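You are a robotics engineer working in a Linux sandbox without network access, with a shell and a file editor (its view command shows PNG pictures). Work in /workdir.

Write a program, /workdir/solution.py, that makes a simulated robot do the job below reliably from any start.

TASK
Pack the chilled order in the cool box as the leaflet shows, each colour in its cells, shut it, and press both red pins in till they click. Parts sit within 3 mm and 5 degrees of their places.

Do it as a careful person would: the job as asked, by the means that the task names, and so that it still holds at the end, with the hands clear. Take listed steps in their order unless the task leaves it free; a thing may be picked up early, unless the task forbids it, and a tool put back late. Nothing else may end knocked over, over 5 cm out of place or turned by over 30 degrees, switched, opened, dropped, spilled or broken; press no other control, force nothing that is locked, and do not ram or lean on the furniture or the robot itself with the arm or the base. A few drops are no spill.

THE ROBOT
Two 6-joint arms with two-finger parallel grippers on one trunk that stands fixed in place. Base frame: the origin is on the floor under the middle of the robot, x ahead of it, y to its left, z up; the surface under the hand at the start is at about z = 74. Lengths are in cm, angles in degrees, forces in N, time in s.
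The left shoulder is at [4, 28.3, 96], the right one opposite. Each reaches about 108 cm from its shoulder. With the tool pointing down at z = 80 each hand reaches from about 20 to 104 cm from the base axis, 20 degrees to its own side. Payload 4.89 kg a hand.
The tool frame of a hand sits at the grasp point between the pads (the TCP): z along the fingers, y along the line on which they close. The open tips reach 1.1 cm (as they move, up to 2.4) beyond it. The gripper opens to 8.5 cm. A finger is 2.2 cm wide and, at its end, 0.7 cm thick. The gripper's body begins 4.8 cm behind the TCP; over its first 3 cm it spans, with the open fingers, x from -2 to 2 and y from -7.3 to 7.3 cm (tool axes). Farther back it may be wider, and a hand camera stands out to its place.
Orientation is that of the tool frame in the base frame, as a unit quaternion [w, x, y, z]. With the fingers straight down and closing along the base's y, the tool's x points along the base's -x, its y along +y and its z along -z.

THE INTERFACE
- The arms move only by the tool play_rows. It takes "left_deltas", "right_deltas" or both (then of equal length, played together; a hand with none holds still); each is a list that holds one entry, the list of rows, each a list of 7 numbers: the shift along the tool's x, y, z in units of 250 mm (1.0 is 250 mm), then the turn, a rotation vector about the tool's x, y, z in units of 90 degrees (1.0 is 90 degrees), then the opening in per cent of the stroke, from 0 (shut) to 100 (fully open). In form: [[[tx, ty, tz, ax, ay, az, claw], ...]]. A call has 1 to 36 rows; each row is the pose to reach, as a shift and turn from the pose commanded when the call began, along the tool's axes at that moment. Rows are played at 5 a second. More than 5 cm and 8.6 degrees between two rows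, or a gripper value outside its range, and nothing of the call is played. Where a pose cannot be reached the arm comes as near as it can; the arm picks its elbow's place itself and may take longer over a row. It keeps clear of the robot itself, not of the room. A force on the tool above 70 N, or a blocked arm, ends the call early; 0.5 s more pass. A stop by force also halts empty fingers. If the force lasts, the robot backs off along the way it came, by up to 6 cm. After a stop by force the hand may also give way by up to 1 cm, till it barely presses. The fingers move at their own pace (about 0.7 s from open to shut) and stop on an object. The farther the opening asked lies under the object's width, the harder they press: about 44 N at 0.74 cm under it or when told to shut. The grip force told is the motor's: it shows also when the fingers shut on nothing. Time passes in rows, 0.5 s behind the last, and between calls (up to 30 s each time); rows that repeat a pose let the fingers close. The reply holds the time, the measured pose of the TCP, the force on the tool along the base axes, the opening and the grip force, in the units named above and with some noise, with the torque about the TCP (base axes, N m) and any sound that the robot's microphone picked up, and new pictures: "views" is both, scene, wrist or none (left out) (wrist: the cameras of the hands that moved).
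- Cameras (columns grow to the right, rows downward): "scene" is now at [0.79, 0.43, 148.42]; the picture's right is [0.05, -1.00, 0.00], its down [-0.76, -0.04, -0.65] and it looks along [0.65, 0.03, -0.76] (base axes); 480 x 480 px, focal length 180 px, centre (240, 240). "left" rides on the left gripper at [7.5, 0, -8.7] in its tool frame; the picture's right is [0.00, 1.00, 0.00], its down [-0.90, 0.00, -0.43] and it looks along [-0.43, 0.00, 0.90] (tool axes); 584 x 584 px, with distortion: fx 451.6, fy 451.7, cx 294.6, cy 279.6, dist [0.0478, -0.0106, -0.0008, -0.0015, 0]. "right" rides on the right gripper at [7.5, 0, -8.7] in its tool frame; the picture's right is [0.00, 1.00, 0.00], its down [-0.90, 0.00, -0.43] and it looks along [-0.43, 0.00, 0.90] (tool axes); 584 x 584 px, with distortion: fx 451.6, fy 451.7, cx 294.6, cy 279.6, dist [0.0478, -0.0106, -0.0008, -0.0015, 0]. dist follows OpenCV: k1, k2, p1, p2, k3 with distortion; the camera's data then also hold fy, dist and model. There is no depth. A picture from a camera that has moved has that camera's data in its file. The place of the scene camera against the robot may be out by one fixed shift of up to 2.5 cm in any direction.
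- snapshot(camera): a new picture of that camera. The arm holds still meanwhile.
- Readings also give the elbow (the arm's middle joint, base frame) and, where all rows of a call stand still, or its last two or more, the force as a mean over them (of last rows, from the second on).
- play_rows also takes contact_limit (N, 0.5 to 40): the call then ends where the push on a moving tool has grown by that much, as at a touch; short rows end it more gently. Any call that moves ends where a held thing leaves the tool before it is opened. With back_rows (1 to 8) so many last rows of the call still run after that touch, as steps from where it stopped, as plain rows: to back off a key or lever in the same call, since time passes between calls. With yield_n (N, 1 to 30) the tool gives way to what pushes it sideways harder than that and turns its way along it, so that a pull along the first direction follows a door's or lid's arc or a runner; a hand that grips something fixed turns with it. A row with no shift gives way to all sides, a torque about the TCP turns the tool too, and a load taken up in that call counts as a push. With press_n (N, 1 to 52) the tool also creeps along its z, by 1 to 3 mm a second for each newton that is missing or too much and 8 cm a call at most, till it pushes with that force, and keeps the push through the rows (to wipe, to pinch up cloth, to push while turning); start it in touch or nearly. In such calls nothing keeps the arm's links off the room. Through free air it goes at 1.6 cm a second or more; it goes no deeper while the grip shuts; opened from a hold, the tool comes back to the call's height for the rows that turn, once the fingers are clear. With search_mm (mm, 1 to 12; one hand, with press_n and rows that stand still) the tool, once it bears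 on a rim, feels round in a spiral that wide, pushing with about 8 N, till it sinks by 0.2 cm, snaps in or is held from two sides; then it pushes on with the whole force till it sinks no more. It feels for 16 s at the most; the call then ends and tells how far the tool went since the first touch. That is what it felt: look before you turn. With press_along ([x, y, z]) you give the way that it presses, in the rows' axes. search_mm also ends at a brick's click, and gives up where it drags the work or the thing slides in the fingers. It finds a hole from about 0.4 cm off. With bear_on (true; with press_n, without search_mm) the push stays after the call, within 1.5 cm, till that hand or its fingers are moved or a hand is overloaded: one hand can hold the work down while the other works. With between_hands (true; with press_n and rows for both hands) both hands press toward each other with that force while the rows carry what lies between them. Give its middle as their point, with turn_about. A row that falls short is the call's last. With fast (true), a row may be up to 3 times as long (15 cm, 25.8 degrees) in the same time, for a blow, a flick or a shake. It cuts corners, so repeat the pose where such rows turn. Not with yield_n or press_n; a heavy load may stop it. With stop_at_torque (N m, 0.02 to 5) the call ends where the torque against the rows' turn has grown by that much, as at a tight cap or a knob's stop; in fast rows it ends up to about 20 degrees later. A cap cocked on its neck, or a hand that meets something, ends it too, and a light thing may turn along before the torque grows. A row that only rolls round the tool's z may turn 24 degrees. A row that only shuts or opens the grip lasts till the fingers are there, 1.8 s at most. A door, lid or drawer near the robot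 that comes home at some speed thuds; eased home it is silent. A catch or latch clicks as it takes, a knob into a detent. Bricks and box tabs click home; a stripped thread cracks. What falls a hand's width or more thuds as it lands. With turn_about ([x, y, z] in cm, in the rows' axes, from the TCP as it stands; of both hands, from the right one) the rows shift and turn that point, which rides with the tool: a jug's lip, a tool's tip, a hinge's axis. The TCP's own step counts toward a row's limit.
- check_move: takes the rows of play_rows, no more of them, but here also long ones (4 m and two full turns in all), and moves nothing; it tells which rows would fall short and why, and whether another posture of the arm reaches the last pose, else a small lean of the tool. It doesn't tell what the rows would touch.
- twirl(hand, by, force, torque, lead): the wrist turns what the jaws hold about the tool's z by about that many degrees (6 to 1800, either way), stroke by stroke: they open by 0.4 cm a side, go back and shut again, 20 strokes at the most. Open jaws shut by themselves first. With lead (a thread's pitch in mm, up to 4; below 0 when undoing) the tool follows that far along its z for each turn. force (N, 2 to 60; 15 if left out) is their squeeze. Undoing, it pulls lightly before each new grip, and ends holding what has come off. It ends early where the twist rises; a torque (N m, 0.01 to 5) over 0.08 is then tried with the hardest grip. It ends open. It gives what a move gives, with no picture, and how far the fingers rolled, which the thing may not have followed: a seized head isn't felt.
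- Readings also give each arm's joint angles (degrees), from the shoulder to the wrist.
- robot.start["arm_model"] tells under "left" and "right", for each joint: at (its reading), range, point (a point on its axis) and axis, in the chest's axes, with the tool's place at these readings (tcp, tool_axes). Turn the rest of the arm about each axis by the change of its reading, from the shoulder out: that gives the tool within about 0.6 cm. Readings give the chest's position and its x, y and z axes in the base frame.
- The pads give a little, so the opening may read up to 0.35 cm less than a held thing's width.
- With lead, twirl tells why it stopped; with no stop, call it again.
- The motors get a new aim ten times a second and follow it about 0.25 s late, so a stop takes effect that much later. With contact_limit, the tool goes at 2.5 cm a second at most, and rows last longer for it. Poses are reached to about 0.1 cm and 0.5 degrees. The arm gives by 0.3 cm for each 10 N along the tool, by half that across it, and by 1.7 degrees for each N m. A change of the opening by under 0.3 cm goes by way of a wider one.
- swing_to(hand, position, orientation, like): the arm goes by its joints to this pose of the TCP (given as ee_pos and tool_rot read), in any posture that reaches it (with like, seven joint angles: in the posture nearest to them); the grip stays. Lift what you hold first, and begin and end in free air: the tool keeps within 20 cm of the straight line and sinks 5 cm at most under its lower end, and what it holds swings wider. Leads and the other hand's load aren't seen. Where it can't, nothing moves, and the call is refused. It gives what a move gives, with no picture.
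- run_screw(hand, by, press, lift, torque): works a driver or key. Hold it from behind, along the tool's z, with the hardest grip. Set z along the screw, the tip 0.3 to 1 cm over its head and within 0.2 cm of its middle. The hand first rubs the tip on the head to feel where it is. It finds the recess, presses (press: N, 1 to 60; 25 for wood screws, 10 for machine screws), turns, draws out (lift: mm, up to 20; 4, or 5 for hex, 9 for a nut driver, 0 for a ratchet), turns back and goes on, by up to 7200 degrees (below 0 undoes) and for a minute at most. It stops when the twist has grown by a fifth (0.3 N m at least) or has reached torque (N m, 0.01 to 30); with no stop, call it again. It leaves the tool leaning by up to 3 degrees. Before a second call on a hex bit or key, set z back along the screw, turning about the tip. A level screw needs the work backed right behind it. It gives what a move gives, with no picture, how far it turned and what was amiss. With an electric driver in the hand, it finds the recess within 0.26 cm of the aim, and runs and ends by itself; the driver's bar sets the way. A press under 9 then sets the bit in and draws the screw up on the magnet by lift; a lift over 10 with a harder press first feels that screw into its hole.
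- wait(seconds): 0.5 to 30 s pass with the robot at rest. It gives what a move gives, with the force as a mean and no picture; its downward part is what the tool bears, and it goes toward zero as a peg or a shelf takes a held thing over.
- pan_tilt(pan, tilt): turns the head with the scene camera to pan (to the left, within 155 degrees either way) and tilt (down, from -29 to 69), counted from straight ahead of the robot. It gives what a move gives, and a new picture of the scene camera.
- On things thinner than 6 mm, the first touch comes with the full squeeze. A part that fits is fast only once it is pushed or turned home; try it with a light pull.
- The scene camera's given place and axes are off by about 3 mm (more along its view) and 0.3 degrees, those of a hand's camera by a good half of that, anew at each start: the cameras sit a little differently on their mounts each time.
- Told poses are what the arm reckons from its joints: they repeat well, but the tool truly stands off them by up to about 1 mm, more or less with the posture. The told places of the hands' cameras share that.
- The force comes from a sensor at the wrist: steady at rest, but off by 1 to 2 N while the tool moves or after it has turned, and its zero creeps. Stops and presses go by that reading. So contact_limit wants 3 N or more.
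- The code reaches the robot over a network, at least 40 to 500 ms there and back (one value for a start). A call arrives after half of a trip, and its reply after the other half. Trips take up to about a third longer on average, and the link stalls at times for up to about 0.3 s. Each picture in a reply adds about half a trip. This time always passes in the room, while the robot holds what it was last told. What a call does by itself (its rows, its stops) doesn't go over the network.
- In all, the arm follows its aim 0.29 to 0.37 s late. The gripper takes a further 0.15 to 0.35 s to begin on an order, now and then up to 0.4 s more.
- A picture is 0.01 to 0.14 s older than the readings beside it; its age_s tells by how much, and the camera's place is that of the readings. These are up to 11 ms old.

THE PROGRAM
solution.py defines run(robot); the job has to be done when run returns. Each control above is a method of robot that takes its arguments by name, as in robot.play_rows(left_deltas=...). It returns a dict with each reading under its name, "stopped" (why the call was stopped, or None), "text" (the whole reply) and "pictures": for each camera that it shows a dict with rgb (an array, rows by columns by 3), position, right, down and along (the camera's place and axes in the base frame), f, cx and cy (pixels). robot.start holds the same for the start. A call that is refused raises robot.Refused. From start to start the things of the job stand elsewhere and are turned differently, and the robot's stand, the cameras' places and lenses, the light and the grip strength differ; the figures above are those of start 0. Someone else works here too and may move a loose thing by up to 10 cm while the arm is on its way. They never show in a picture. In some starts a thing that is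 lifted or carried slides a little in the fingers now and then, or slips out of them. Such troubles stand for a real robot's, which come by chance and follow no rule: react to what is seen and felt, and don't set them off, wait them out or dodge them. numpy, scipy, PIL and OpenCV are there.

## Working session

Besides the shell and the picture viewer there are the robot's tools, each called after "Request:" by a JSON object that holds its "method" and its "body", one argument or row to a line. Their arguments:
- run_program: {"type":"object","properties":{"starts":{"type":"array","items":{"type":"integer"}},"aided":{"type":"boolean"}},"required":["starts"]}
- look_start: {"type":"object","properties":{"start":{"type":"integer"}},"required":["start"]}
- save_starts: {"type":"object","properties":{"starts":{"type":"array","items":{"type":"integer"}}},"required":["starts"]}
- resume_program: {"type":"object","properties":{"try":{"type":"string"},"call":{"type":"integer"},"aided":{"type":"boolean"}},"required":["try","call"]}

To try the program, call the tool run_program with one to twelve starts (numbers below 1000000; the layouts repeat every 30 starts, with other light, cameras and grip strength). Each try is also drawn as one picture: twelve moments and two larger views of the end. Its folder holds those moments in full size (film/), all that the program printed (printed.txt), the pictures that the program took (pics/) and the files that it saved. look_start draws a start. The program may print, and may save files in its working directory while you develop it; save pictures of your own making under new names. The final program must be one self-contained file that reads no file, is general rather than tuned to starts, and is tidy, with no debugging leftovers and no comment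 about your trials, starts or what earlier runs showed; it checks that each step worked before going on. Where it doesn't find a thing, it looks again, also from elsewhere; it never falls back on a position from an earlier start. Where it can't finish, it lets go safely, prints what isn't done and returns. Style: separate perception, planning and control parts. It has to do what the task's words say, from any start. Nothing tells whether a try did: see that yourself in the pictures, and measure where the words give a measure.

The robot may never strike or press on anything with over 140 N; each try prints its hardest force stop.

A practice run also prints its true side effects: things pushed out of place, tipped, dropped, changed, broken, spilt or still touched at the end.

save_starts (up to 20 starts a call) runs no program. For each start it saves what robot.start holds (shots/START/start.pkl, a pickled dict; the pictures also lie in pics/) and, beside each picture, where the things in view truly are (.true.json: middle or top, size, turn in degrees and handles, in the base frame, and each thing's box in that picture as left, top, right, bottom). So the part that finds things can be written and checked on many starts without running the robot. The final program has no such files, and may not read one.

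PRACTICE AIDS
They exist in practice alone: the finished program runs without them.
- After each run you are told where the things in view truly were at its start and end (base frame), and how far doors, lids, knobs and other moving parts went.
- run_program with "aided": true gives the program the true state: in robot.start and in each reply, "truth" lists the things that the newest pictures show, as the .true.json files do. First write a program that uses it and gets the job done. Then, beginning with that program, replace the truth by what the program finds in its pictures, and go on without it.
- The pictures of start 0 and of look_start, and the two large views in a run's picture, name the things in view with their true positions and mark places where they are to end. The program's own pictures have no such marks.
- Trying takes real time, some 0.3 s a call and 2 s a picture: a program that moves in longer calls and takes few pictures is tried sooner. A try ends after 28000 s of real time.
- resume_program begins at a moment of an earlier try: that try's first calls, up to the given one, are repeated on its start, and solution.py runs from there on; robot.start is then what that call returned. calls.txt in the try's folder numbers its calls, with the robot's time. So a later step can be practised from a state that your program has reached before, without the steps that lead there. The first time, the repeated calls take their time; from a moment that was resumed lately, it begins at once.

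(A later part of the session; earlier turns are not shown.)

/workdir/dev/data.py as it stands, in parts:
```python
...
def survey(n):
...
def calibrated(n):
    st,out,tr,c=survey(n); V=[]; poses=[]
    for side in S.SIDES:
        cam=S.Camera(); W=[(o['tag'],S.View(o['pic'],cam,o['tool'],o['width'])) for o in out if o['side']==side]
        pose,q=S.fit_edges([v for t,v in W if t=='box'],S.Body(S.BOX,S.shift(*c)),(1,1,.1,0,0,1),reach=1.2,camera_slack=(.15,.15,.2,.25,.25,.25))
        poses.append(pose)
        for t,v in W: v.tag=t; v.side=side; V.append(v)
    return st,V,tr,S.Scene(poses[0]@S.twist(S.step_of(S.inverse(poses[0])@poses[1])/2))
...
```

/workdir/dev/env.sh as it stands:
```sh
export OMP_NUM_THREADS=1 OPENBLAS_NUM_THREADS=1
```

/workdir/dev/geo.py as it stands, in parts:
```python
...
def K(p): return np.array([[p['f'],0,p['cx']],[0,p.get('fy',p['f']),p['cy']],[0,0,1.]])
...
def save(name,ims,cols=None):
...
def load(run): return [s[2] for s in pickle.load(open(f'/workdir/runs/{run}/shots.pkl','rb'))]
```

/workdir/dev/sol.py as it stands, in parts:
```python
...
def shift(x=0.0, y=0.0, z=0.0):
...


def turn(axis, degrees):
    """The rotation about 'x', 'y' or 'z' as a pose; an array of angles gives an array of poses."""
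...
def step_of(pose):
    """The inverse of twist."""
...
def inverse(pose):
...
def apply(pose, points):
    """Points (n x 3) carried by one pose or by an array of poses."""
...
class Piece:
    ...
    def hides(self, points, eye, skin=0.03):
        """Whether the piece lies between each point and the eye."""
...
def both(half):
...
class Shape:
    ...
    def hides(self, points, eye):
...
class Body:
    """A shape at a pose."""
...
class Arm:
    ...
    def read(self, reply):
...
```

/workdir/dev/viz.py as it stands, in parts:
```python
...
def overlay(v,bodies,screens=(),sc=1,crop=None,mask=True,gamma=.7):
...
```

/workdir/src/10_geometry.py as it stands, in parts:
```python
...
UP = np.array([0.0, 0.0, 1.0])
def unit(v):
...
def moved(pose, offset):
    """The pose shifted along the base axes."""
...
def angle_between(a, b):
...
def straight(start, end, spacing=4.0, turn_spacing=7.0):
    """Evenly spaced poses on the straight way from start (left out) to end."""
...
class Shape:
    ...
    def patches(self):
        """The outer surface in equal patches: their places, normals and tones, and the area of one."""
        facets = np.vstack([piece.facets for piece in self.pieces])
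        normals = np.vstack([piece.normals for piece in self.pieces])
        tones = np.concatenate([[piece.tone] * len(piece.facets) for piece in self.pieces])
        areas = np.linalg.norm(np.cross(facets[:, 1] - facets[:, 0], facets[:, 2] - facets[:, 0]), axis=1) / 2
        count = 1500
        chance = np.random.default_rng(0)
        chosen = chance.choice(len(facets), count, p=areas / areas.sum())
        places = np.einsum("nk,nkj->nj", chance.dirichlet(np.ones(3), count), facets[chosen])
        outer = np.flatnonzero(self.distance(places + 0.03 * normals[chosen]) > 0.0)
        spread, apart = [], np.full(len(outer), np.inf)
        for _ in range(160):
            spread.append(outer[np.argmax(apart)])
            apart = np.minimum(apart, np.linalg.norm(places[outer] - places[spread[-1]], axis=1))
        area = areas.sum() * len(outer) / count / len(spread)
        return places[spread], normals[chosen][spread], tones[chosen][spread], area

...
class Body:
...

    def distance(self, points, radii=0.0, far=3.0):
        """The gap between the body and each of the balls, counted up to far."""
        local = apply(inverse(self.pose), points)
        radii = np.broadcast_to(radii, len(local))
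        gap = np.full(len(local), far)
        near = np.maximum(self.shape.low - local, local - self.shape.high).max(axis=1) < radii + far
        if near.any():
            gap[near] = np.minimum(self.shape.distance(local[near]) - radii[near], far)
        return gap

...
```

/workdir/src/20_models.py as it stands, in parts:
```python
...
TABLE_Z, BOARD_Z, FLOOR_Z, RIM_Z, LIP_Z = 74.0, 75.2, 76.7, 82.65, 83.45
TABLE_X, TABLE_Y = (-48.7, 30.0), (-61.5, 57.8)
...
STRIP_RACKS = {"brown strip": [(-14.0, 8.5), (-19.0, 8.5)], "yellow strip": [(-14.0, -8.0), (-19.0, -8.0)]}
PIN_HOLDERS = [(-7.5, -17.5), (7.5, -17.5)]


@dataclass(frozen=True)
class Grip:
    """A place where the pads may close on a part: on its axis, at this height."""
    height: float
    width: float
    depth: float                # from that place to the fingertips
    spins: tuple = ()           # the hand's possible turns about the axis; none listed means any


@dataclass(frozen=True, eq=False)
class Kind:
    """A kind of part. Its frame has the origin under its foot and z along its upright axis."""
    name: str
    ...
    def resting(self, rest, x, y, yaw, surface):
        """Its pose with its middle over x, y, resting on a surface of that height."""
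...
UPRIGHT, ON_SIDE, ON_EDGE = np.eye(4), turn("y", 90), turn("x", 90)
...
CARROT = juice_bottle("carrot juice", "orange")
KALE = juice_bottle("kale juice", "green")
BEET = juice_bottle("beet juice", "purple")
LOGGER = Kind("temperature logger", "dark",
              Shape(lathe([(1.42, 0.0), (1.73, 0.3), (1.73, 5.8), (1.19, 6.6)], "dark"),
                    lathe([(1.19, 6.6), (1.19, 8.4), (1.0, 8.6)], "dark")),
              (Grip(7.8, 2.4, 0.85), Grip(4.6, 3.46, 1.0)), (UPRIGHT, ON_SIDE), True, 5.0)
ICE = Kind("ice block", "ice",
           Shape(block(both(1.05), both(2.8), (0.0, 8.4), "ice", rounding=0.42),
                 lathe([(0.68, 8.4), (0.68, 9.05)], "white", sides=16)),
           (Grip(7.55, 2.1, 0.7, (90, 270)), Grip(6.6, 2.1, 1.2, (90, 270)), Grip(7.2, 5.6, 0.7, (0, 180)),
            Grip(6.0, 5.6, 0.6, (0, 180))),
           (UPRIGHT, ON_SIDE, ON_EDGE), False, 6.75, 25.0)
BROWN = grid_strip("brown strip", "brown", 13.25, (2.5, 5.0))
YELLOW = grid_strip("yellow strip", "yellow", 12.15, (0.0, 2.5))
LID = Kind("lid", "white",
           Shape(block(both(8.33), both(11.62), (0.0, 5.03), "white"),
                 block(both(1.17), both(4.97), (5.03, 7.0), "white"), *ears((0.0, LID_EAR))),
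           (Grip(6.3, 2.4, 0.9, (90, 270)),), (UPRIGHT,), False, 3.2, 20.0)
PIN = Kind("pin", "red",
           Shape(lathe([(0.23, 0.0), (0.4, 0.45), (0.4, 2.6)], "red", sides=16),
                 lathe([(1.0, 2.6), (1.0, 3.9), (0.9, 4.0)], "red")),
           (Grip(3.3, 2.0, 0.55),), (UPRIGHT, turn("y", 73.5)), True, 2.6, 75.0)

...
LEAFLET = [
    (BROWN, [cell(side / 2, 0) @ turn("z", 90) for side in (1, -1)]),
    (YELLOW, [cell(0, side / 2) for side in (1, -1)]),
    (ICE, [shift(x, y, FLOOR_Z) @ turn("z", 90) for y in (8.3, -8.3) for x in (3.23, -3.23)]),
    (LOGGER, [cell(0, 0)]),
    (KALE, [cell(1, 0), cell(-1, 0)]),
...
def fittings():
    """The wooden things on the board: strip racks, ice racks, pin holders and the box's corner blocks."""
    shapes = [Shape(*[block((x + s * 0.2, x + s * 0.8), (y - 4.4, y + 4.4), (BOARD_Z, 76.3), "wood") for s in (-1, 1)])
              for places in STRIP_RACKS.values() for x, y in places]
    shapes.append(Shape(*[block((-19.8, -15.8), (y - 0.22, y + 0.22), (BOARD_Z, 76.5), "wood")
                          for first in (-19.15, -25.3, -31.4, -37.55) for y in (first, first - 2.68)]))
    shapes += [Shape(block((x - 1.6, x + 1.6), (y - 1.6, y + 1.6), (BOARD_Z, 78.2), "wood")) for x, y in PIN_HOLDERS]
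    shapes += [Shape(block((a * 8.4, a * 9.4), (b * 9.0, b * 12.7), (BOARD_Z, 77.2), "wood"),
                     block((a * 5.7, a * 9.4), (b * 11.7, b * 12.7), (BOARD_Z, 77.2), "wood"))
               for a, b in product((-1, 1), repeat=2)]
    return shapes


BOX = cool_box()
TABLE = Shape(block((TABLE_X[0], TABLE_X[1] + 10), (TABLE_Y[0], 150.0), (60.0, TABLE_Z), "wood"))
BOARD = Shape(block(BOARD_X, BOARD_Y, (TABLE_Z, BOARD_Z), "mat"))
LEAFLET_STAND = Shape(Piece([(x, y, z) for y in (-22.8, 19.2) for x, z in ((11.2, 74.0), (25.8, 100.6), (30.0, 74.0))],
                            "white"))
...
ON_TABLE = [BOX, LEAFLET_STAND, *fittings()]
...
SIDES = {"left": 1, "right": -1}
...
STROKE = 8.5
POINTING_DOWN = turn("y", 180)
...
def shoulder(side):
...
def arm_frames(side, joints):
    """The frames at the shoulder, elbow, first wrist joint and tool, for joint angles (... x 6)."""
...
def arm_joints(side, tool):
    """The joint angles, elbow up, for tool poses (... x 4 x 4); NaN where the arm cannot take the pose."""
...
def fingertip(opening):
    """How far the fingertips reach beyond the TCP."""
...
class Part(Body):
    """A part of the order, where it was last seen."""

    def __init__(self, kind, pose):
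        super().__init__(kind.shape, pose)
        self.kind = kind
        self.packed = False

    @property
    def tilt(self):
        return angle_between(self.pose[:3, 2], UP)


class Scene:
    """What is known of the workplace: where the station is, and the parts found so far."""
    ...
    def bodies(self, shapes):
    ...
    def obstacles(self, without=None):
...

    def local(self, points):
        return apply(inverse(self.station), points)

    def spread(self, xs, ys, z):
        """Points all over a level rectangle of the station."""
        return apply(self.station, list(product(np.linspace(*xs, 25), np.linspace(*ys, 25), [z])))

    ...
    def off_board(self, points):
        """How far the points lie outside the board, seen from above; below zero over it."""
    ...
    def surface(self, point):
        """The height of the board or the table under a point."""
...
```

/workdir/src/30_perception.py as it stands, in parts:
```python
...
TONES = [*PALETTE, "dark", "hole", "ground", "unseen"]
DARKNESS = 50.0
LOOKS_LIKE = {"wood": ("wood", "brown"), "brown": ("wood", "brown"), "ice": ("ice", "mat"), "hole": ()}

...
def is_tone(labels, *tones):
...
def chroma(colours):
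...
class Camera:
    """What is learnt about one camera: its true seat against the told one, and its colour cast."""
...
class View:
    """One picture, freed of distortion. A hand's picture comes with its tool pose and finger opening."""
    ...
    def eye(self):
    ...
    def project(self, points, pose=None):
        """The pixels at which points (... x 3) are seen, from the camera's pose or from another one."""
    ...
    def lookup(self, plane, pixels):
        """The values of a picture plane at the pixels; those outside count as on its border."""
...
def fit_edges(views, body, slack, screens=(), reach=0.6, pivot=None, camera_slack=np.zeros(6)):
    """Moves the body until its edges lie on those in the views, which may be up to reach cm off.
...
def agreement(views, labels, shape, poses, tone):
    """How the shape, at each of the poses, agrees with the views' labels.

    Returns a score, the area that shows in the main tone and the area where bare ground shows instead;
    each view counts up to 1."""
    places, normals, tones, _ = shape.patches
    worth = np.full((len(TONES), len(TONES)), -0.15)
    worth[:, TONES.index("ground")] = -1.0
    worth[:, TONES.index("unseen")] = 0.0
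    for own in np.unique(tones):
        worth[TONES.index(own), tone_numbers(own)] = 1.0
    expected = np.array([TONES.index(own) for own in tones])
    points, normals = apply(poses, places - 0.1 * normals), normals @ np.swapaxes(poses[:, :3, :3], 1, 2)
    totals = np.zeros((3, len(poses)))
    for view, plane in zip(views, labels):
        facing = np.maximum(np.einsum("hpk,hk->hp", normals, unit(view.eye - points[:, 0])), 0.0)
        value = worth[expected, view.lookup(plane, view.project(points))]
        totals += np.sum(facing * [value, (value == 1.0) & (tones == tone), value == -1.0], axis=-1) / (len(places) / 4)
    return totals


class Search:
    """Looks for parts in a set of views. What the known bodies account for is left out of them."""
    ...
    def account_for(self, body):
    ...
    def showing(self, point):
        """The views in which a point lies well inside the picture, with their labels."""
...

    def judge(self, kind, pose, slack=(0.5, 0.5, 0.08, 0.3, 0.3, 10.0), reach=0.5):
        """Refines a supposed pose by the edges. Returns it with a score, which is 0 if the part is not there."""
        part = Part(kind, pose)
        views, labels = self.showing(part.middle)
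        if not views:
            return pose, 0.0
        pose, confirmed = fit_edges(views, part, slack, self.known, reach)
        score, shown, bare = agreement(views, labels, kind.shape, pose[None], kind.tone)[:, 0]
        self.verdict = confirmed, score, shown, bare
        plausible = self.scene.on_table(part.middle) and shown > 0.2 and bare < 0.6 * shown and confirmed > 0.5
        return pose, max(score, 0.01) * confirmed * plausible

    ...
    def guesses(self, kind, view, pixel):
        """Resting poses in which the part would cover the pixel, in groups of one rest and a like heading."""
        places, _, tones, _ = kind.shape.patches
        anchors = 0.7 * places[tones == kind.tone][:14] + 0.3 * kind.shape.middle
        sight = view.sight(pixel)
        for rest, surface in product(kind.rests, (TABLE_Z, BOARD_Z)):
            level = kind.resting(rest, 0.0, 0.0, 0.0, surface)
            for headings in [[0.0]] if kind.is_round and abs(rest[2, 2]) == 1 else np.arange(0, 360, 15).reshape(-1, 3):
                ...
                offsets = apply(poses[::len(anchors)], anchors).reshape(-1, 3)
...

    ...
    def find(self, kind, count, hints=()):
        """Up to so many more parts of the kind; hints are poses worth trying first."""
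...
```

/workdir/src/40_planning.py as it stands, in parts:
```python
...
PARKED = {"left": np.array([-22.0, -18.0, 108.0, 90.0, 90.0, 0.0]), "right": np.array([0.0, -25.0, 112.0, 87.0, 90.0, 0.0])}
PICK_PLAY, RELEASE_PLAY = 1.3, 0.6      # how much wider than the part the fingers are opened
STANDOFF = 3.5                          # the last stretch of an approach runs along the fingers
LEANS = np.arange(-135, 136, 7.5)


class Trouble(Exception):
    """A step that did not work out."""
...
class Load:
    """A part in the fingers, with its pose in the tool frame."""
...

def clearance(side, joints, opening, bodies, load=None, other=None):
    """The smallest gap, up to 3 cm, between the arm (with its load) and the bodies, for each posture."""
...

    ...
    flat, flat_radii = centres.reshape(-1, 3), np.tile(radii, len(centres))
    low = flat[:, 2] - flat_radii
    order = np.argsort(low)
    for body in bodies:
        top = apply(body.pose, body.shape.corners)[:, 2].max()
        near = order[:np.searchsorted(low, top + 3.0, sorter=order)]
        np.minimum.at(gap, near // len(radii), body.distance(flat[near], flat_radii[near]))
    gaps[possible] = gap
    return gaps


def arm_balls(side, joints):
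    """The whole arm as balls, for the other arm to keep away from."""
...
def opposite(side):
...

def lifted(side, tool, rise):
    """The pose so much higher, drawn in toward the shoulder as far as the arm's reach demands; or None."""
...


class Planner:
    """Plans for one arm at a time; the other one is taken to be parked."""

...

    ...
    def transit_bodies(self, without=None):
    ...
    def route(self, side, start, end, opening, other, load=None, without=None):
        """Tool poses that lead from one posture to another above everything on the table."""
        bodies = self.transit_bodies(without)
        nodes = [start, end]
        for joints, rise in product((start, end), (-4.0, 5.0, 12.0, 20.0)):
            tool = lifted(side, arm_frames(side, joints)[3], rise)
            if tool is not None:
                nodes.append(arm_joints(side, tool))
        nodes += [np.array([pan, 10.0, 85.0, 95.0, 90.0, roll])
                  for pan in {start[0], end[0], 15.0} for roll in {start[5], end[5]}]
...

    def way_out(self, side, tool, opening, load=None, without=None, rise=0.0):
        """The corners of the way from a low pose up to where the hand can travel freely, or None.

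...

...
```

```bash
cd /workdir && . dev/env.sh && cat >> src/30_perception.py <<'EOF'
def locate_station(views, guess, span, step, yaws=(0.0,)):
    """The station's pose near a guess, from the colours of board, table, box and leaflet, with the share that fits."""
    level = Scene(np.eye(4))
    ground = np.array([(x, y, level.surface((x, y, 0))) for x in np.arange(*TABLE_X, 2.1) for y in np.arange(*TABLE_Y, 2.1)])
    points, tones = [], []
    for shape in (BOX, LEAFLET_STAND):
        places, normals, _, _ = shape.patches
        points.append(places[normals[:, 2] > 0.3].repeat(2, axis=0))
        tones += ["white"] * len(points[-1])
    tones += ["mat" if z == BOARD_Z else "wood" for z in ground[:, 2]]
    points, tones = np.vstack(points + [ground]), np.array(tones)
    offsets = np.arange(-span, span + step / 2, step)
    poses = np.array([guess @ shift(x, y) @ turn("z", yaw) for x, y, yaw in product(offsets, offsets, yaws)])
    fitting, seen = np.zeros(len(poses)), np.zeros(len(poses))
    for view in views:
        hidden = np.any([body.hides(apply(guess, points), view.eye) for body in Scene(guess).bodies([BOX, LEAFLET_STAND])],
                        axis=0)
        for tone in ("white", "mat", "wood"):
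            pixels = view.project(apply(poses, points[(tones == tone) & ~hidden]))
            fitting += view.lookup(is_tone(view.labels, tone), pixels).sum(axis=1)
            seen += view.lookup(view.clear, pixels).sum(axis=1)
    best = np.argmax(fitting - 0.6 * seen)
    return poses[best], fitting[best] / max(seen[best], 1)


def calibrate(views, station):
    """Sets the correction and colour cast of a hand's camera from its views of the empty box.

    Returns the station's pose as that hand finds it, and the share of the box's edges that fit."""
    camera, results = views[0].camera, []
    for depth in (0.0, 0.3, -0.3):
        camera.correction, pose = shift(z=depth), station
        for reach in (1.2, 0.5):
            pose, confirmed = fit_edges(views, Body(BOX, pose), (1.0, 1.0, 0.1, 0.0, 0.0, 1.0), reach=reach,
                                        camera_slack=(0.15, 0.15, 0.2, 0.25, 0.25, 0.25))
        results.append((confirmed, pose, camera.correction))
    confirmed, pose, camera.correction = max(results, key=lambda result: result[0])
    rim = apply(pose, list(product(both(7.6), np.linspace(-10, 10, 20), [RIM_Z])))
    colours = [view.lookup(view.image, pixels)[view.lookup(view.clear, pixels) > 0]
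               for view in views for pixels in [view.project(rim)]]
    if confirmed > 0.7:
        camera.cast = np.median(chroma(np.vstack(colours)), axis=0)
    return pose, confirmed


def update_parts(scene, views, held=None):
    """Checks the loose parts against new views, forgets those that are gone and looks for all that are missing."""
    search = Search(scene, views, scene.bodies(ON_TABLE) + [part for part in scene.parts if part.packed])
    doubtful = []
    for part in [part for part in scene.parts if not part.packed]:
        _, shown, bare = search.evidence(part)
        if bare > 0.15 + 0.4 * shown:
            doubtful.append((part, bare > 0.2 + shown))
            scene.parts.remove(part)
        else:
            search.account_for(part)
    for kind in SEARCH_ORDER:
        missing = scene.missing(kind) - (kind is held)
        hints = [part.pose for part, _ in doubtful if part.kind is kind] + [
            scene.station @ shift(x, y, BOARD_Z) @ turn("z", 90) for x, y in STRIP_RACKS.get(kind.name, ())]
        found = search.find(kind, missing, hints) if missing else []
        scene.parts += found
        unrefuted = [part for part, refuted in doubtful if part.kind is kind and not refuted]
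        scene.parts += unrefuted[:missing - len(found)]


EOF
python3 - <<'EOF'
p='src/30_perception.py'; s=open(p).read()
s=s.replace('''    def judge(self, kind, pose,''','''    def evidence(self, part):
        return agreement(*self.showing(part.middle), part.shape, part.pose[None], part.kind.tone)[:, 0]

    def judge(self, kind, pose,''')
s=s.replace('''DARKNESS = 50.0''','''DARKNESS = 50.0
SEARCH_ORDER = [LID, BROWN, YELLOW, ICE, CARROT, KALE, BEET, LOGGER, PIN]''')
open(p,'w').write(s)
p='src/20_models.py'; s=open(p).read()
s=s.replace('''    def local(self, points):''','''    def missing(self, kind):
        return len(dict(LEAFLET)[kind]) - sum(part.kind is kind for part in self.parts)

    def local(self, points):''')
open(p,'w').write(s)
p='dev/data.py'; s=open(p).read()
s=s.replace("""S.fit_edges([v for t,v in W if t=='box'],S.Body(S.BOX,S.shift(*c)),(1,1,.1,0,0,1),reach=1.2,camera_slack=(.15,.15,.2,.25,.25,.25))""","S.calibrate([v for t,v in W if t=='box'],S.shift(*c)); assert q>.8,(n,q)")
open(p,'w').write(s)
EOF
cat > dev/t_loc.py <<'EOF'
from viz import *; from data import *; import time
for n in range(20):
    st,out,tr,c=survey(n); t=time.time()
    v=S.View(st['pictures']['scene'],S.Camera())
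    p,q=S.locate_station([v],S.shift(75,5),24,2.0); p,q=S.locate_station([v],p,3,1.0,(-4,0,4))
    o=out[4]; w=S.View(o['pic'],S.Camera(),o['tool'],o['width'])
    p2,q2=S.locate_station([w],S.shift(*p[:3,3]),6,.75,(-4,-2,0,2,4))
    e=np.array([S.step_of(S.inverse(o['want'])@o['tool']) for o in out])
    print(n,p[:2,3]-c[:2],p[1,0].round(2),round(q,2),p2[:2,3]-c[:2],p2[1,0].round(2),round(q2,2),'t%.1f'%(time.time()-t),abs(e[:,:3]).max().round(2),np.degrees(abs(e[:,3:]).max()).round(2),end='\n' if n%2 else ' | ')
EOF
python3 build.py; python3 dev/t_loc.py; (python3 dev/t_find.py 0 1 2 3 4 5 6 7 8 9 > /tmp/o1 & python3 dev/t_find.py 10 11 12 13 14 15 16 17 18 19 > /tmp/o2; wait); cat /tmp/o1 /tmp/o2
```

```text
0 [0.7 0. ] 0.0 0.77 [-0.8  0. ] 0.03 0.65 t0.6 0.15 0.46 | 1 [1.7 0. ] 0.0 0.75 [-0.55  0.  ] 0.03 0.72 t0.5 0.15 0.34
2 [1.7 2. ] 0.0 0.72 [-0.55 -0.25] 0.0 0.75 t0.5 0.15 0.42 | 3 [-0.3  1. ] 0.0 0.73 [-0.3   0.25] -0.03 0.77 t0.5 0.19 0.34
4 [0.7 0. ] 0.0 0.76 [-0.8  -0.75] 0.0 0.85 t0.6 0.14 0.46 | 5 [0.7 1. ] 0.0 0.73 [-0.05 -0.5 ] 0.0 0.82 t0.5 0.14 0.46
6 [1.7 1. ] 0.0 0.74 [-0.55  0.25] 0.0 0.71 t0.5 0.15 0.51 | 7 [ 1.7 -1. ] 0.0 0.76 [ 0.2 -1. ] 0.0 0.75 t0.4 0.1 0.36
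8 [0.7 0. ] 0.0 0.74 [-0.05 -0.75] 0.0 0.75 t0.5 0.22 0.34 | 9 [-0.3  1. ] 0.0 0.73 [-0.3 -0.5] 0.0 0.77 t0.5 0.15 0.42
10 [0.7 0. ] 0.0 0.75 [-0.05  0.  ] 0.03 0.82 t0.5 0.14 0.46 | 11 [-0.3  1. ] 0.0 0.73 [-0.3 -0.5] 0.0 0.81 t0.4 0.12 0.46
12 [-0.3  1. ] 0.0 0.76 [-0.3 -0.5] 0.03 0.82 t0.5 0.15 0.44 | 13 [-0.3  0. ] 0.0 0.72 [-0.3  -0.75] 0.0 0.8 t0.5 0.14 0.46
14 [-0.3  1. ] 0.0 0.78 [-0.3 -0.5] 0.0 0.82 t0.4 0.14 0.36 | 15 [-0.3  1. ] 0.0 0.75 [-0.3 -0.5] 0.0 0.77 t0.4 0.18 0.46
16 [ 1.7 -1. ] 0.0 0.74 [-0.55 -0.25] -0.03 0.8 t0.5 0.17 0.46 | 17 [1.7 0. ] 0.0 0.76 [0.2 0. ] 0.0 0.8 t0.5 0.2 0.55
18 [0.7 0. ] 0.0 0.76 [-0.8  -0.75] 0.0 0.84 t0.5 0.18 0.57 | 19 [0.7 0. ] 0.0 0.75 [-0.05 -0.75] 0.0 0.74 t0.4 0.14 0.43
    0 brown strip [-14.05   8.35  77.58] 0 [0.6  3.97 4.14 0.11]
    0 brown strip [-19.05   8.28  77.56] 0 [0.61 2.28 2.7  0.34]
0 t 8 [0.05 0.06 0.13] |     1 carrot juice [-25.8  -15.84  78.31] 0 [0.8  2.28 2.41 1.  ]
1 t 7 [0.11 0.12 0.03] |     2 carrot juice [-22.81  -7.13  79.61] 0 [0.77 3.45 3.5  0.9 ]
2 t 7 [0.09 0.15 0.06] | 3 t 6 [0.19 0.1  0.13] | 4 t 6 [0.08 0.07 0.07]
    5 carrot juice [ 17.22 -30.1   78.34] 0 [0.82 3.11 2.88 0.9 ]
5 t 6 [0.02 0.1  0.07] |     6 brown strip [-19.03   8.47  77.61] 0 [0.59 2.26 2.73 0.42]
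    6 carrot juice [-27.86 -12.86  78.33] 0 [0.64 1.88 2.58 1.19]
    6 carrot juice [-27.1  -29.9   78.27] 0 [0.7  1.53 1.81 0.76]
6 t 6 [0.16 0.11 0.06] | 7 t 7 [0.13 0.08 0.07] | 8 t 7 [0.04 0.08 0.12] | 9 t 7 [0.04 0.11 0.14]
    10 carrot juice [-26.48 -37.82  78.25] 0 [0.75 1.55 1.49 0.52]
10 t 7 [0.06 0.09 0.12] | 11 t 6 [0.1  0.11 0.1 ] |     12 carrot juice [-25.66 -30.62  78.28] 0 [0.71 2.23 1.94 0.58]
    12 carrot juice [-30.72  -3.69  75.71] 90 [0.78 3.66 2.76 0.77]
    12 pin [-30.9  -14.55  74.9 ] 74 [0.53 3.15 3.96 0.74]
12 t 7 [0.07 0.09 0.14] |     13 carrot juice [-28.95 -11.2   75.65] 90 [0.8  4.18 3.35 0.9 ]
13 t 6 [0.07 0.16 0.11] |     14 carrot juice [ 17.23 -28.72  78.25] 0 [0.91 4.14 3.45 0.92]
14 t 7 [0.07 0.09 0.05]
    15 carrot juice [-25.89 -37.07  78.41] 0 [0.77 1.85 1.57 0.44]
    15 temperature logger [-11.31 -29.79  79.49] 0 [0.84 1.29 3.05 1.69]
15 t 7 [0.07 0.07 0.11] |     16 brown strip [-18.87   8.44  77.69] 0 [0.56 1.98 2.48 0.39]
    16 carrot juice [-26.15 -29.39  78.35] 0 [0.69 1.67 1.93 0.62]
16 t 6 [0.13 0.05 0.06] |     17 carrot juice [-25.61 -39.62  78.24] 0 [0.83 1.65 1.55 0.49]
    17 kale juice [-24.76 -45.54  78.26] 0 [0.87 1.2  0.94 0.09]
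17 t 6 [0.08 0.18 0.05] | 18 t 7 [0.08 0.07 0.13] | 19 t 7 [0.13 0.1  0.04]
```

```bash
cd /workdir && . dev/env.sh && cat >> dev/data.py <<'EOF'
def layout(n):
    station,L=pickle.load(open(f'/workdir/dev/layout{n}.pkl','rb')); sc=S.Scene(station); K={k.name:k for k,_ in S.LEAFLET}
    sc.parts=[S.Part(K[k],p) for k,p in L]; return sc
EOF
python3 - <<'EOF'
import sys; sys.path.insert(0,'dev')
from viz import *; from data import *
ims=[]
for n,kind in((0,S.PIN),(7,S.PIN),(12,S.PIN),(16,S.BROWN)):
    st,V,tr,_=calibrated(n); sc=layout(n); p=max([p for p in sc.parts if p.kind is kind],key=lambda p:p.tilt)
    W=[v for v in V if v.lookup(v.clear,v.project(p.middle))>0]; W.sort(key=lambda v:np.linalg.norm(v.eye-p.middle))
    pose,q=S.fit_edges(W,p,(.5,.5,.5,15,15,15),sc.bodies(S.ON_TABLE),.4); f=S.Part(kind,pose); print(n,q,f.tilt,f.middle-p.middle,S.apply(pose,kind.shape.corners)[:,2].min())
    for v in W[:5]: ims.append(overlay(v,[f],sc.bodies(S.ON_TABLE),sc=4 if kind is S.PIN else 1.5,crop=280,mask=False))
    while len(ims)%5: ims.append(ims[-1]*0)
save('/tmp/a.png',ims,5)
EOF
```

```text
0 0.9081034710914431 64.64692413679798 [ 0.09  0.03 -0.28] 74.55389346910594
7 0.6194340429757005 80.4314367797326 [-0.02 -0.01  0.02] 75.10555182538488
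12 0.8357224633005554 90.15238346900546 [-0.02 -0.01 -0.13] 73.68137894870573
16 0.5758902049769128 2.0800849142343836 [-0.02  0.   -0.05] 75.13662643852118
```

View /tmp/a.png

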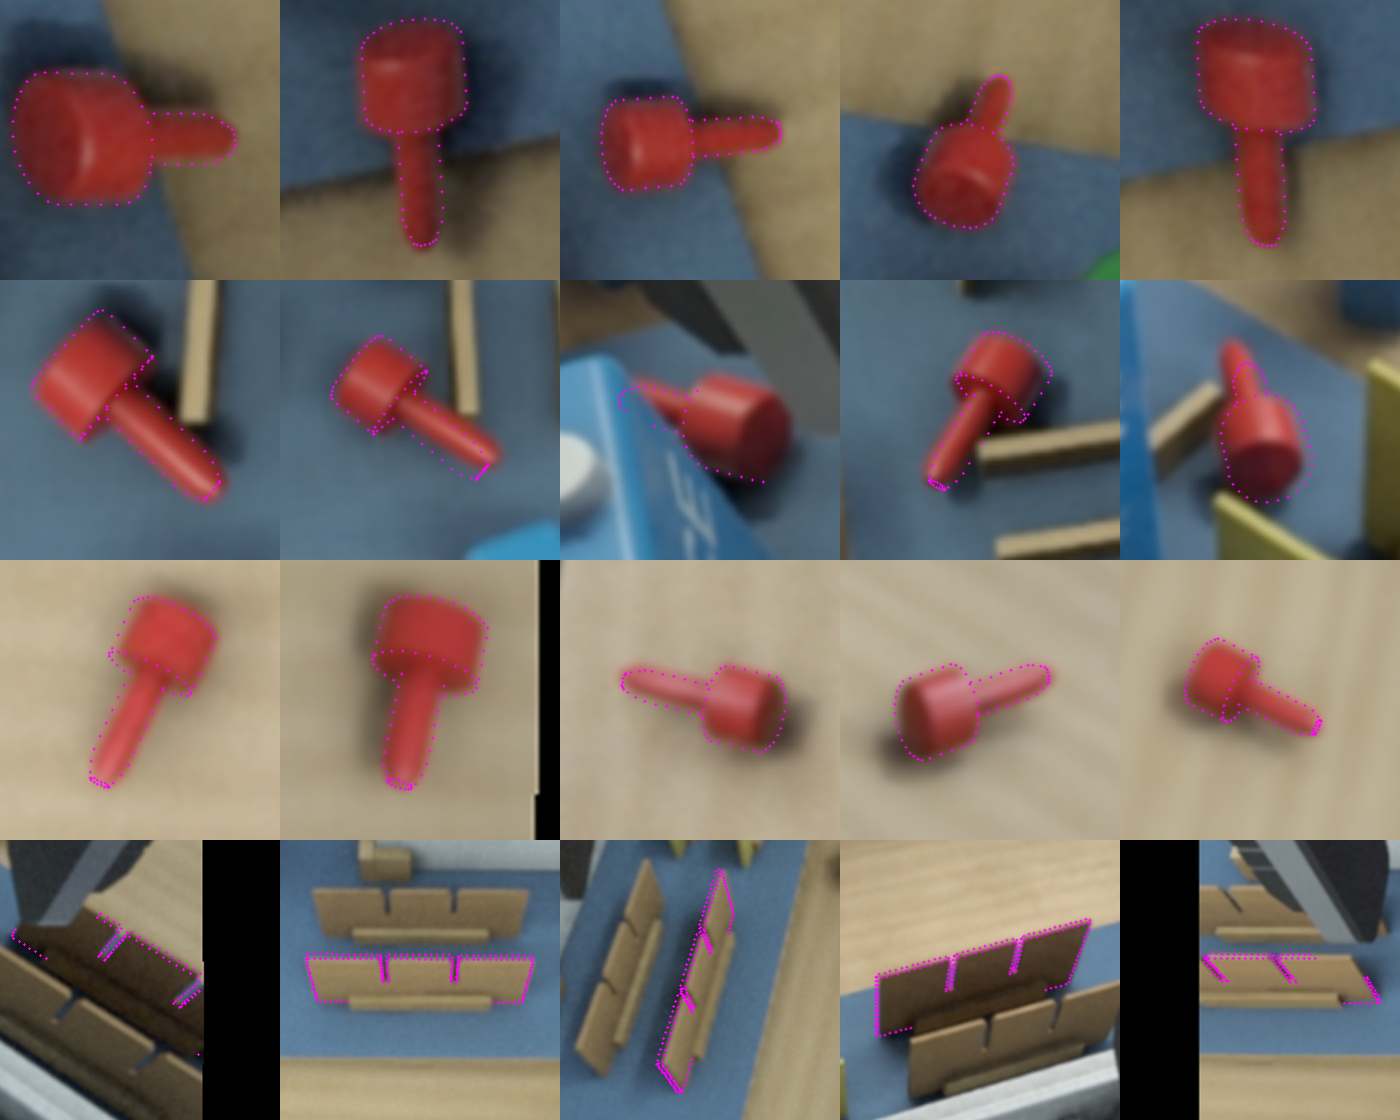

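```bash
cd /workdir && . dev/env.sh && python3 - <<'EOF'
p='src/20_models.py'; s=open(p).read()
s=s.replace('''(Grip(3.3, 2.0, 0.55),), (UPRIGHT, turn("y", 73.5)), True, 2.6, 75.0)''','''(Grip(3.3, 2.0, 0.55), Grip(3.5, 2.0, 0.3)), (UPRIGHT, ON_SIDE), True, 2.6, 55.0)''')
s=s.replace('''           (Grip(7.55, 2.1, 0.7, (90, 270)), Grip(6.6, 2.1, 1.2, (90, 270)), Grip(7.2, 5.6, 0.7, (0, 180)),
            Grip(6.0, 5.6, 0.6, (0, 180))),''','''           (Grip(7.55, 2.1, 0.7, (90, 270)), Grip(6.6, 2.1, 1.2, (90, 270)), Grip(6.6, 5.6, 0.7, (0, 180)),
            Grip(6.6, 5.6, 0.3, (0, 180))),''')
open(p,'w').write(s)
p='src/30_perception.py'; s=open(p).read()
s=s.replace('''    def judge(self, kind, pose, slack=(0.5, 0.5, 0.08, 0.3, 0.3, 10.0), reach=0.5):''','''    def judge(self, kind, pose):''')
s=s.replace('''        pose, confirmed = fit_edges(views, part, slack, self.known, reach)
''','''        pose, confirmed = fit_edges(views, part, RESTING_SLACK, self.known)
        if confirmed < 0.85 and len(views) > 1:
            propped = fit_edges(views, Part(kind, pose), PROPPED_SLACK, self.known)
            pose, confirmed = propped if propped[1] > confirmed + 0.1 else (pose, confirmed)
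''')
s=s.replace('''DARKNESS = 50.0''','''DARKNESS = 50.0
RESTING_SLACK, PROPPED_SLACK = (0.5, 0.5, 0.08, 0.3, 0.3, 10.0), (0.5, 0.5, 0.5, 12.0, 12.0, 12.0)''')
s=s.replace("and confirmed > 0.5","and confirmed > 0.45").replace("bare < 0.6 * shown","bare < 0.7 * shown")
a=s.index("def locate_station"); b=s.index("def calibrate")
s=s[:a]+'''def locate_station(view):
    """The station's rough pose, from the colours of board, table, box and leaflet, and the share that fits."""
    level = Scene(np.eye(4))
    ground = level.spread(TABLE_X, TABLE_Y, TABLE_Z, 40)
    ground[:, 2] = [level.surface(point) for point in ground]
    marks = {"wood": ground[ground[:, 2] == TABLE_Z], "mat": ground[ground[:, 2] == BOARD_Z],
             "white": np.vstack([places[normals[:, 2] > 0.3].repeat(3, axis=0)
                                 for places, normals, _ in (BOX.patches, LEAFLET_STAND.patches)])}
    pose, share = shift(75.0), 0.0
    for span, step in ((30.0, 2.0), (3.0, 0.5)):
        offsets = np.arange(-span, span + step / 2, step)
        poses = np.array([pose @ shift(x, y) for x, y in product(offsets, offsets)])
        fitting = sum(view.lookup(is_tone(view.labels, tone), view.project(apply(poses, points))).sum(axis=1)
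                      for tone, points in marks.items())
        pose, share = poses[np.argmax(fitting)], fitting.max() / sum(map(len, marks.values()))
    return pose, share


'''+s[b:]
s=s.replace("places, normals, tones, _ = shape.patches","places, normals, tones = shape.patches").replace("places, _, tones, _ = kind.shape.patches","places, _, tones = kind.shape.patches")
open(p,'w').write(s)
p='src/10_geometry.py'; s=open(p).read()
s=s.replace('''        area = areas.sum() * len(outer) / count / len(spread)
        return places[spread], normals[chosen][spread], tones[chosen][spread], area''','''        return places[spread], normals[chosen][spread], tones[chosen][spread]''').replace("their places, normals and tones, and the area of one.","their places, normals and tones.")
s=s.replace('''    def distance(self, points, radii=0.0, far=3.0):''','''    @property
    def bounds(self):
        corners = apply(self.pose, self.shape.corners)
        return corners.min(axis=0), corners.max(axis=0)

    def distance(self, points, radii=0.0, far=3.0):''')
open(p,'w').write(s)
p='src/20_models.py'; s=open(p).read()
s=s.replace("def spread(self, xs, ys, z):","def spread(self, xs, ys, z, count=25):").replace("np.linspace(*xs, 25), np.linspace(*ys, 25)","np.linspace(*xs, count), np.linspace(*ys, count)")
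s=s.replace('''        self.kind = kind
        self.packed = False
''','''        self.kind = kind
        self.place = None       # the number of the leaflet's place that it has been packed into

    @property
    def packed(self):
        return self.place is not None
''')
s=s.replace('''    def local(self, points):''','''    def open_places(self, kind):
        """The leaflet's places for the kind that are still empty, by their numbers."""
        filled = [part.place for part in self.parts if part.kind is kind]
        return {number: self.station @ pose for number, pose in enumerate(dict(LEAFLET)[kind]) if number not in filled}

    def local(self, points):''')
open(p,'w').write(s)

p='src/40_planning.py'; s=open(p).read()
s=s.replace('''STANDOFF = 3.5                          # the last stretch of an approach runs along the fingers
LEANS = np.arange(-135, 136, 7.5)
''','''STANDOFF = 3.0                          # the last stretch down to a part, or to the table, is upright
LEANS = np.arange(-135, 136, 7.5)       # of the hand against a part's axis, about the line on which it closes
SPINS = np.arange(0, 360, 15)
''')
a=s.index("@dataclass(frozen=True)\nclass Hold:"); b=s.index("def clearance")
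s=s[:a]+'''@dataclass(frozen=True)
class Move:
    """A part is taken by one hand and set down at the target, which may be one of the leaflet's places."""
    part: Part
    side: str
    load: Load
    target: np.ndarray
    place: int | None
    cost: float


'''+s[b:]
s=s.replace('''    low = flat[:, 2] - flat_radii
    order = np.argsort(low)
    for body in bodies:
        top = apply(body.pose, body.shape.corners)[:, 2].max()
        near = order[:np.searchsorted(low, top + 3.0, sorter=order)]
        np.minimum.at(gap, near // len(radii), body.distance(flat[near], flat_radii[near]))
''','''    lows, highs = (flat - flat_radii[:, None] - 3.0).T.copy(), (flat + flat_radii[:, None] + 3.0).T.copy()
    for body in bodies:
        low, high = body.bounds
        near = np.flatnonzero(np.all((lows < high[:, None]) & (highs > low[:, None]), axis=0))
        if len(near):
            np.minimum.at(gap, near // len(radii), body.distance(flat[near], flat_radii[near]))
''')
a=s.index("def lifted"); b=s.index("class Planner")
s=s[:a]+'''def lifted(side, tool, rises):
    """The pose raised by each amount, and drawn in toward the shoulder as far as the arm's reach demands.

    Those that the arm cannot reach even so are left out."""
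    inward = unit((shoulder(side) - tool[:3, 3]) * (1, 1, 0))
    options = np.tile(tool, (len(rises), 9, 1, 1))
    options[..., :3, 3] += np.multiply.outer(rises, UP + np.outer(np.linspace(0, 1, 9), inward))
    reachable = ~np.isnan(arm_joints(side, options)[..., 0])
    return options[np.arange(len(rises)), reachable.argmax(axis=1)][reachable.any(axis=1)]


def strain(joints):
    """A cost for postures near a stretched elbow, a folded wrist or the end of the hand's roll."""
    return (np.maximum(0.0, 40.0 - joints[..., 2]) / 12 + np.maximum(0.0, np.abs(joints[..., 4] - 90.0) - 45.0) / 15
            + np.abs(joints[..., 5]) / 400 + np.maximum(0.0, np.abs(joints[..., 5]) - 155.0) / 5)


@lru_cache(maxsize=None)
def grip_frames(kind):
    """The tool's poses in the part's frame for each grip, lean and spin."""
    return np.array([shift(z=grip.height) @ turn("z", SPINS) @ turn("y", LEANS)[:, None] @ POINTING_DOWN
                     @ shift(z=grip.depth - fingertip(grip.width)) for grip in kind.grips])


def upright_rise(scene, kind, pose):
    """How far a part must go straight up from the pose before it is free."""
    x, y, _ = scene.local([pose[:3, 3]])[0]
    at_box = abs(x) < BOX.high[0] and abs(y) < BOX.high[1] and pose[2, 3] > BOARD_Z + 0.8
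    return kind.entry + 1.5 if at_box else STANDOFF


class Holds:
    """The cost of each way (side, grip, lean, spin) in which a hand can hold the part at one pose."""

    def __init__(self, planner, part, pose, place=None):
        self.planner, self.part, self.pose, self.place = planner, part, pose, place
        kind, scene = part.kind, planner.scene
        self.play = PICK_PLAY if place is None and upright_rise(scene, kind, pose) == STANDOFF else RELEASE_PLAY
        self.tools = pose @ grip_frames(kind)
        self.cost = np.full((len(SIDES), *self.tools.shape[:3]), np.inf)
        self.checked = set()
        bodies = scene.obstacles(part) + [Part(kind, pose)]
        slant = angle_between(self.tools[..., :3, 2], -UP)
        sensible = (np.abs(self.tools[..., 2, 1]) < 0.2) & (slant < 80.0)
        if place is not None:
            sensible &= slant < kind.lean_limit + 1
        for (s, side), (g, grip) in product(enumerate(SIDES), enumerate(kind.grips)):
            usable = sensible[g] & np.isin(SPINS, grip.spins or SPINS)
            tools = self.tools[g][usable]
            gaps = planner.gaps(side, tools, grip.width + self.play, bodies)
            near = gaps > 0.05
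            gaps[near] = np.minimum(gaps[near], planner.gaps(side, tools[near], grip.width, bodies[:-1]))
            cost = (slant[g][usable] / 35) ** 2 + strain(arm_joints(side, tools)) + 4 * np.maximum(0.0, 0.4 - gaps) + g / 4
            self.cost[s, g][usable] = np.where(gaps > 0.05, cost, np.inf)

    def best_spin(self, key):
        """The cheapest spin for a side, grip and lean, or None if it proves to have no way out and is struck."""
        spin = np.argmin(self.cost[key])
        if (key, spin) not in self.checked:
            self.checked.add((key, spin))
            side, grip = list(SIDES)[key[0]], self.part.kind.grips[key[1]]
            load = Load(self.part.kind, grip, inverse(grip_frames(self.part.kind)[key[1:]][spin]))
            tool = self.tools[key[1:]][spin]
            if any(self.planner.way_out(side, tool, grip.width + self.play, carried, self.part) is None
                   for carried in (load, None)):
                self.cost[key][spin] = np.inf
                return None
        return spin

    def move_to(self, other, bar=np.inf):
        """The cheapest move from this pose to the other one that costs less than the bar, or None."""
        while True:
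            totals = self.cost.min(axis=-1) + other.cost.min(axis=-1)
            key = np.unravel_index(np.argmin(totals), totals.shape)
            if not totals[key] < bar:
                return None
            spins = self.best_spin(key), other.best_spin(key)
            if None not in spins:
                in_hand = inverse(grip_frames(self.part.kind)[key[1:]][spins[0]])
                return Move(self.part, list(SIDES)[key[0]], Load(self.part.kind, self.part.kind.grips[key[1]], in_hand),
                            other.tools[key[1:]][spins[1]] @ in_hand, other.place, totals[key])


'''+s[b:]
s=s.replace('''        nodes = [start, end]
        for joints, rise in product((start, end), (-4.0, 5.0, 12.0, 20.0)):
            tool = lifted(side, arm_frames(side, joints)[3], rise)
            if tool is not None:
                nodes.append(arm_joints(side, tool))
''','''        nodes = [start, end]
        for joints in (start, end):
            nodes += list(arm_joints(side, lifted(side, arm_frames(side, joints)[3], [-4.0, 5.0, 12.0, 20.0])))
''')
a=s.index("    def way_out")
s=s[:a]+'''    def way_out(self, side, tool, opening, load=None, without=None):
        """The two corners of the way from a low pose up to where the hand can travel freely, or None."""
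        rise = STANDOFF if load is None else upright_rise(self.scene, load.kind, tool @ load.in_hand)
        corner = moved(tool, rise * UP)
        tops = lifted(side, corner, np.arange(0.0, 20.0))
        free = np.flatnonzero(self.gaps(side, tops, opening, self.transit_bodies(without), load) > 1.0)
        if not len(free):
            return None
        bodies = self.scene.obstacles(without)
        if min(self.gaps(side, straight(tool, corner, 0.7), opening, bodies).min(),
               self.gaps(side, straight(corner, tops[free[0]], 1.0), opening, bodies, load).min()) < 0.05:
            return None
        return corner, tops[free[0]]

    def viewpoint(self, side, mount, target, distance, like, avoid=()):
        """A tool pose whose camera sees the target from that distance, turned as nearly as may be like a given one.

        Lines of sight to avoid may be listed. Returns None if there is no such pose."""
        headings, leans, extra = np.array(list(product(range(-180, 180, 10), range(-20, 51, 10), (-3, 0, 5)))).T
        tools = turn("z", headings) @ turn("y", -leans) @ POINTING_DOWN
        sight = (tools @ mount)[:, :3, :3] @ (0.0, -np.sin(np.radians(8)), np.cos(np.radians(8)))
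        eyes = target - (distance + extra)[:, None] * sight
        tools[:, :3, 3] = eyes - tools[:, :3, :3] @ mount[:3, 3]
        cost = np.degrees(Rotation.from_matrix(like[:3, :3].T @ tools[:, :3, :3]).magnitude()) / 30
        cost += np.abs(leans) / 25 + np.abs(extra) / 4 + strain(arm_joints(side, tools)) / 2
        for line in avoid:
            cost += np.maximum(0.0, 30.0 - angle_between(sight, line)) / 5
        order = np.argsort(cost)[:np.isfinite(cost).sum()]
        screens = [body for body in self.scene.obstacles() if body.distance(np.array([target]))[0] > 0.5]
        for batch in np.array_split(order, len(order) // 20 + 1):
            for k, gap in zip(batch, self.gaps(side, tools[batch], STROKE, self.transit_bodies())):
                if gap > 1.5 and not any(body.hides(np.array([target]), eyes[k])[0] for body in screens):
                    return tools[k]
        return None

    def free_spots(self, part, count):
        """Roomy, level places on the table for the part, the handiest first."""
        scene = self.scene
        spots = scene.spread((TABLE_X[0] + 9, 0.0), (-45.0, 45.0), 77.5, 30)
        room = np.min([body.distance(spots, far=12.0) for body in scene.obstacles(part)
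                       if body.shape not in (TABLE, BOARD)], axis=0) - part.shape.radius
        cost = (np.maximum(0.0, 4.0 - room) + np.linalg.norm(spots - part.middle, axis=1) / 60
                + np.abs(spots[:, 1]) / 25 + np.abs(spots[:, 0] - 55.0) / 15)
        cost[(room < 1.0) | (np.abs(scene.off_board(spots)) < part.shape.radius)] = np.inf
        chosen = []
        while len(chosen) < count and np.isfinite(cost.min()):
            chosen.append(spots[np.argmin(cost)])
            cost[np.linalg.norm(spots - chosen[-1], axis=1) < 12.0] = np.inf
        return chosen

    def stopovers(self, part):
        """Yields poses in which the part may be set down to be taken anew, with a cost for each."""
        kind = part.kind
        if kind is PIN:
            for x, y in PIN_HOLDERS:
                pose = self.scene.station @ shift(x, y, HOLDER_Z - 2.6)
                if all(other.distance(apply(pose, [(0, 0, 3.3)]))[0] > 1.0 for other in self.scene.parts):
                    yield pose, 0.0
        for spot in self.free_spots(part, 4):
            for rest in kind.rests:
                upright = rest is UPRIGHT
                if not (upright and kind in (PIN, BROWN, YELLOW)):
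                    for yaw in [0] if upright and kind.is_round else range(0, 180 if upright else 360, 30):
                        yield kind.resting(rest, *spot[:2], yaw, self.scene.surface(spot)), 0.0 if upright else 1.0

    def next_move(self, kind):
        """The move that best brings a part of the kind toward an empty place, if need be by way of a stopover."""
        parts = [part for part in self.scene.parts if part.kind is kind and not part.packed]
        sources = [Holds(self, part, part.pose) for part in parts]
        places = [Holds(self, parts[0], pose, number) for number, pose in self.scene.open_places(kind).items()]
        best, bar = None, np.inf
        for source, place in product(sources, places):
            move = source.move_to(place, bar)
            best, bar = (move, move.cost) if move else (best, bar)
        for source in sources if bar > STOPOVER_COST + 2 else ():
            for pose, extra in self.stopovers(source.part) if np.isfinite(source.cost.min()) else ():
                stopover = Holds(self, source.part, pose)
                extra += STOPOVER_COST
                first = source.move_to(stopover, bar - extra)
                for place in places if first else ():
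                    second = stopover.move_to(place, bar - extra - first.cost)
                    best, bar = (first, extra + first.cost + second.cost) if second else (best, bar)
        return best or self.clearing_move(parts)

    def clearing_move(self, parts):
        """A move that takes the nearest movable neighbour away from one of the parts."""
        pairs = [(np.linalg.norm(other.middle - part.middle) - other.shape.radius, other) for part in parts
                 for other in self.scene.parts if not other.packed and other not in parts]
        for apart, other in sorted(pairs, key=lambda pair: pair[0]):
            source = Holds(self, other, other.pose)
            for pose, _ in self.stopovers(other) if apart < 12.0 else ():
                if min(np.linalg.norm(pose[:3, 3] - part.middle) for part in parts) > 15.0:
                    move = source.move_to(Holds(self, other, pose))
                    if move:
                        return move
        raise Trouble(f"no hand can get at the {parts[0].kind.name}")


'''
s=s.replace("SPINS = np.arange(0, 360, 15)\n","SPINS = np.arange(0, 360, 15)\nSTOPOVER_COST = 3.0\n")
open(p,'w').write(s)
p='src/20_models.py'; s=open(p).read()
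s=s.replace("PIN_HOLDERS = [(-7.5, -17.5), (7.5, -17.5)]","PIN_HOLDERS, HOLDER_Z = [(-7.5, -17.5), (7.5, -17.5)], 78.2").replace("(BOARD_Z, 78.2)","(BOARD_Z, HOLDER_Z)")
open(p,'w').write(s)
EOF
cat > dev/t_plan.py <<'EOF'
from viz import *; from data import *; import time
def describe(sc,m):
    T=m.part.pose@S.inverse(m.load.in_hand); U=m.target@S.inverse(m.load.in_hand)
    return f"{m.part.kind.name[:4]}{'' if m.part.tilt<20 else '_'}{m.side[0].upper()}{m.part.kind.grips.index(m.load.grip)}:{S.angle_between(T[:3,2],-S.UP):.0f}/{S.angle_between(U[:3,2],-S.UP):.0f}{'' if m.place is not None else '>>'+('up' if m.target[2,2]>.9 else 'lie')}({m.cost:.1f})"
def simulate(sc,tag):
    P=S.Planner(sc); log=[]; t=time.time(); nm=0
    for kind,goals in S.LEAFLET:
        k=0
        while sc.open_places(kind):
            k+=1
            try:
                if k>12: raise S.Trouble('loop')
                m=P.next_move(kind)
                o=S.arm_balls(S.opposite(m.side),S.PARKED[S.opposite(m.side)]); w=m.load.grip.width
                a=P.way_out(m.side,m.part.pose@S.inverse(m.load.in_hand),w,m.load,m.part)[1]; b=P.way_out(m.side,m.target@S.inverse(m.load.in_hand),w,m.load,m.part)[1]
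                P.route(m.side,S.arm_joints(m.side,a),S.arm_joints(m.side,b),w,o,m.load,m.part)
            except S.Trouble as e:
                log.append(f'!!{e}')
                for g,pose in sc.open_places(kind).items():
                    p=[p for p in sc.parts if p.kind is kind and not p.packed][0]; log.append(f'{sc.local([p.middle])[0]} {p.pose[:3,2]}'); p.pose=pose; p.place=g
                break
            nm+=1
            if m.cost>2.5 or m.place is None: log.append(describe(sc,m))
            m.part.pose=m.target; m.part.place=m.place
    print(tag,sc.station[:2,3].round(),nm,'t%.0f'%(time.time()-t),*log,flush=True)
if __name__=='__main__':
    for n in map(int,sys.argv[1:]): simulate(layout(n),n)
EOF
python3 build.py; (python3 dev/t_find.py 0 7 > /tmp/o1 & python3 dev/t_find.py 12 > /tmp/o2; wait); python3 dev/t_plan.py 0 3
```

```text
0 [74. 12.] 22 t57 ice _R0:38/52>>up(3.5) carrR0:0/0>>up(0.0) !!no hand can get at the ice block [ 17.78 -40.6   74.99] [ 0.99 -0.16 -0.  ] temp_R0:30/30>>lie(2.1) temp_R0:60/30(4.7) pinL1:23/23(2.5)
3 [84. 12.] 24 t65 ice R2:15/15>>up(1.6) tempR0:7/8>>up(0.3) carrR0:0/0>>up(0.0) beetR0:7/8>>up(0.1) !!no hand can get at the ice block [  1.   -50.27  76.7 ] [ 0.17 -0.98 -0.  ] kale_R0:37/52>>up(4.1) carrR0:30/30(2.6)
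```

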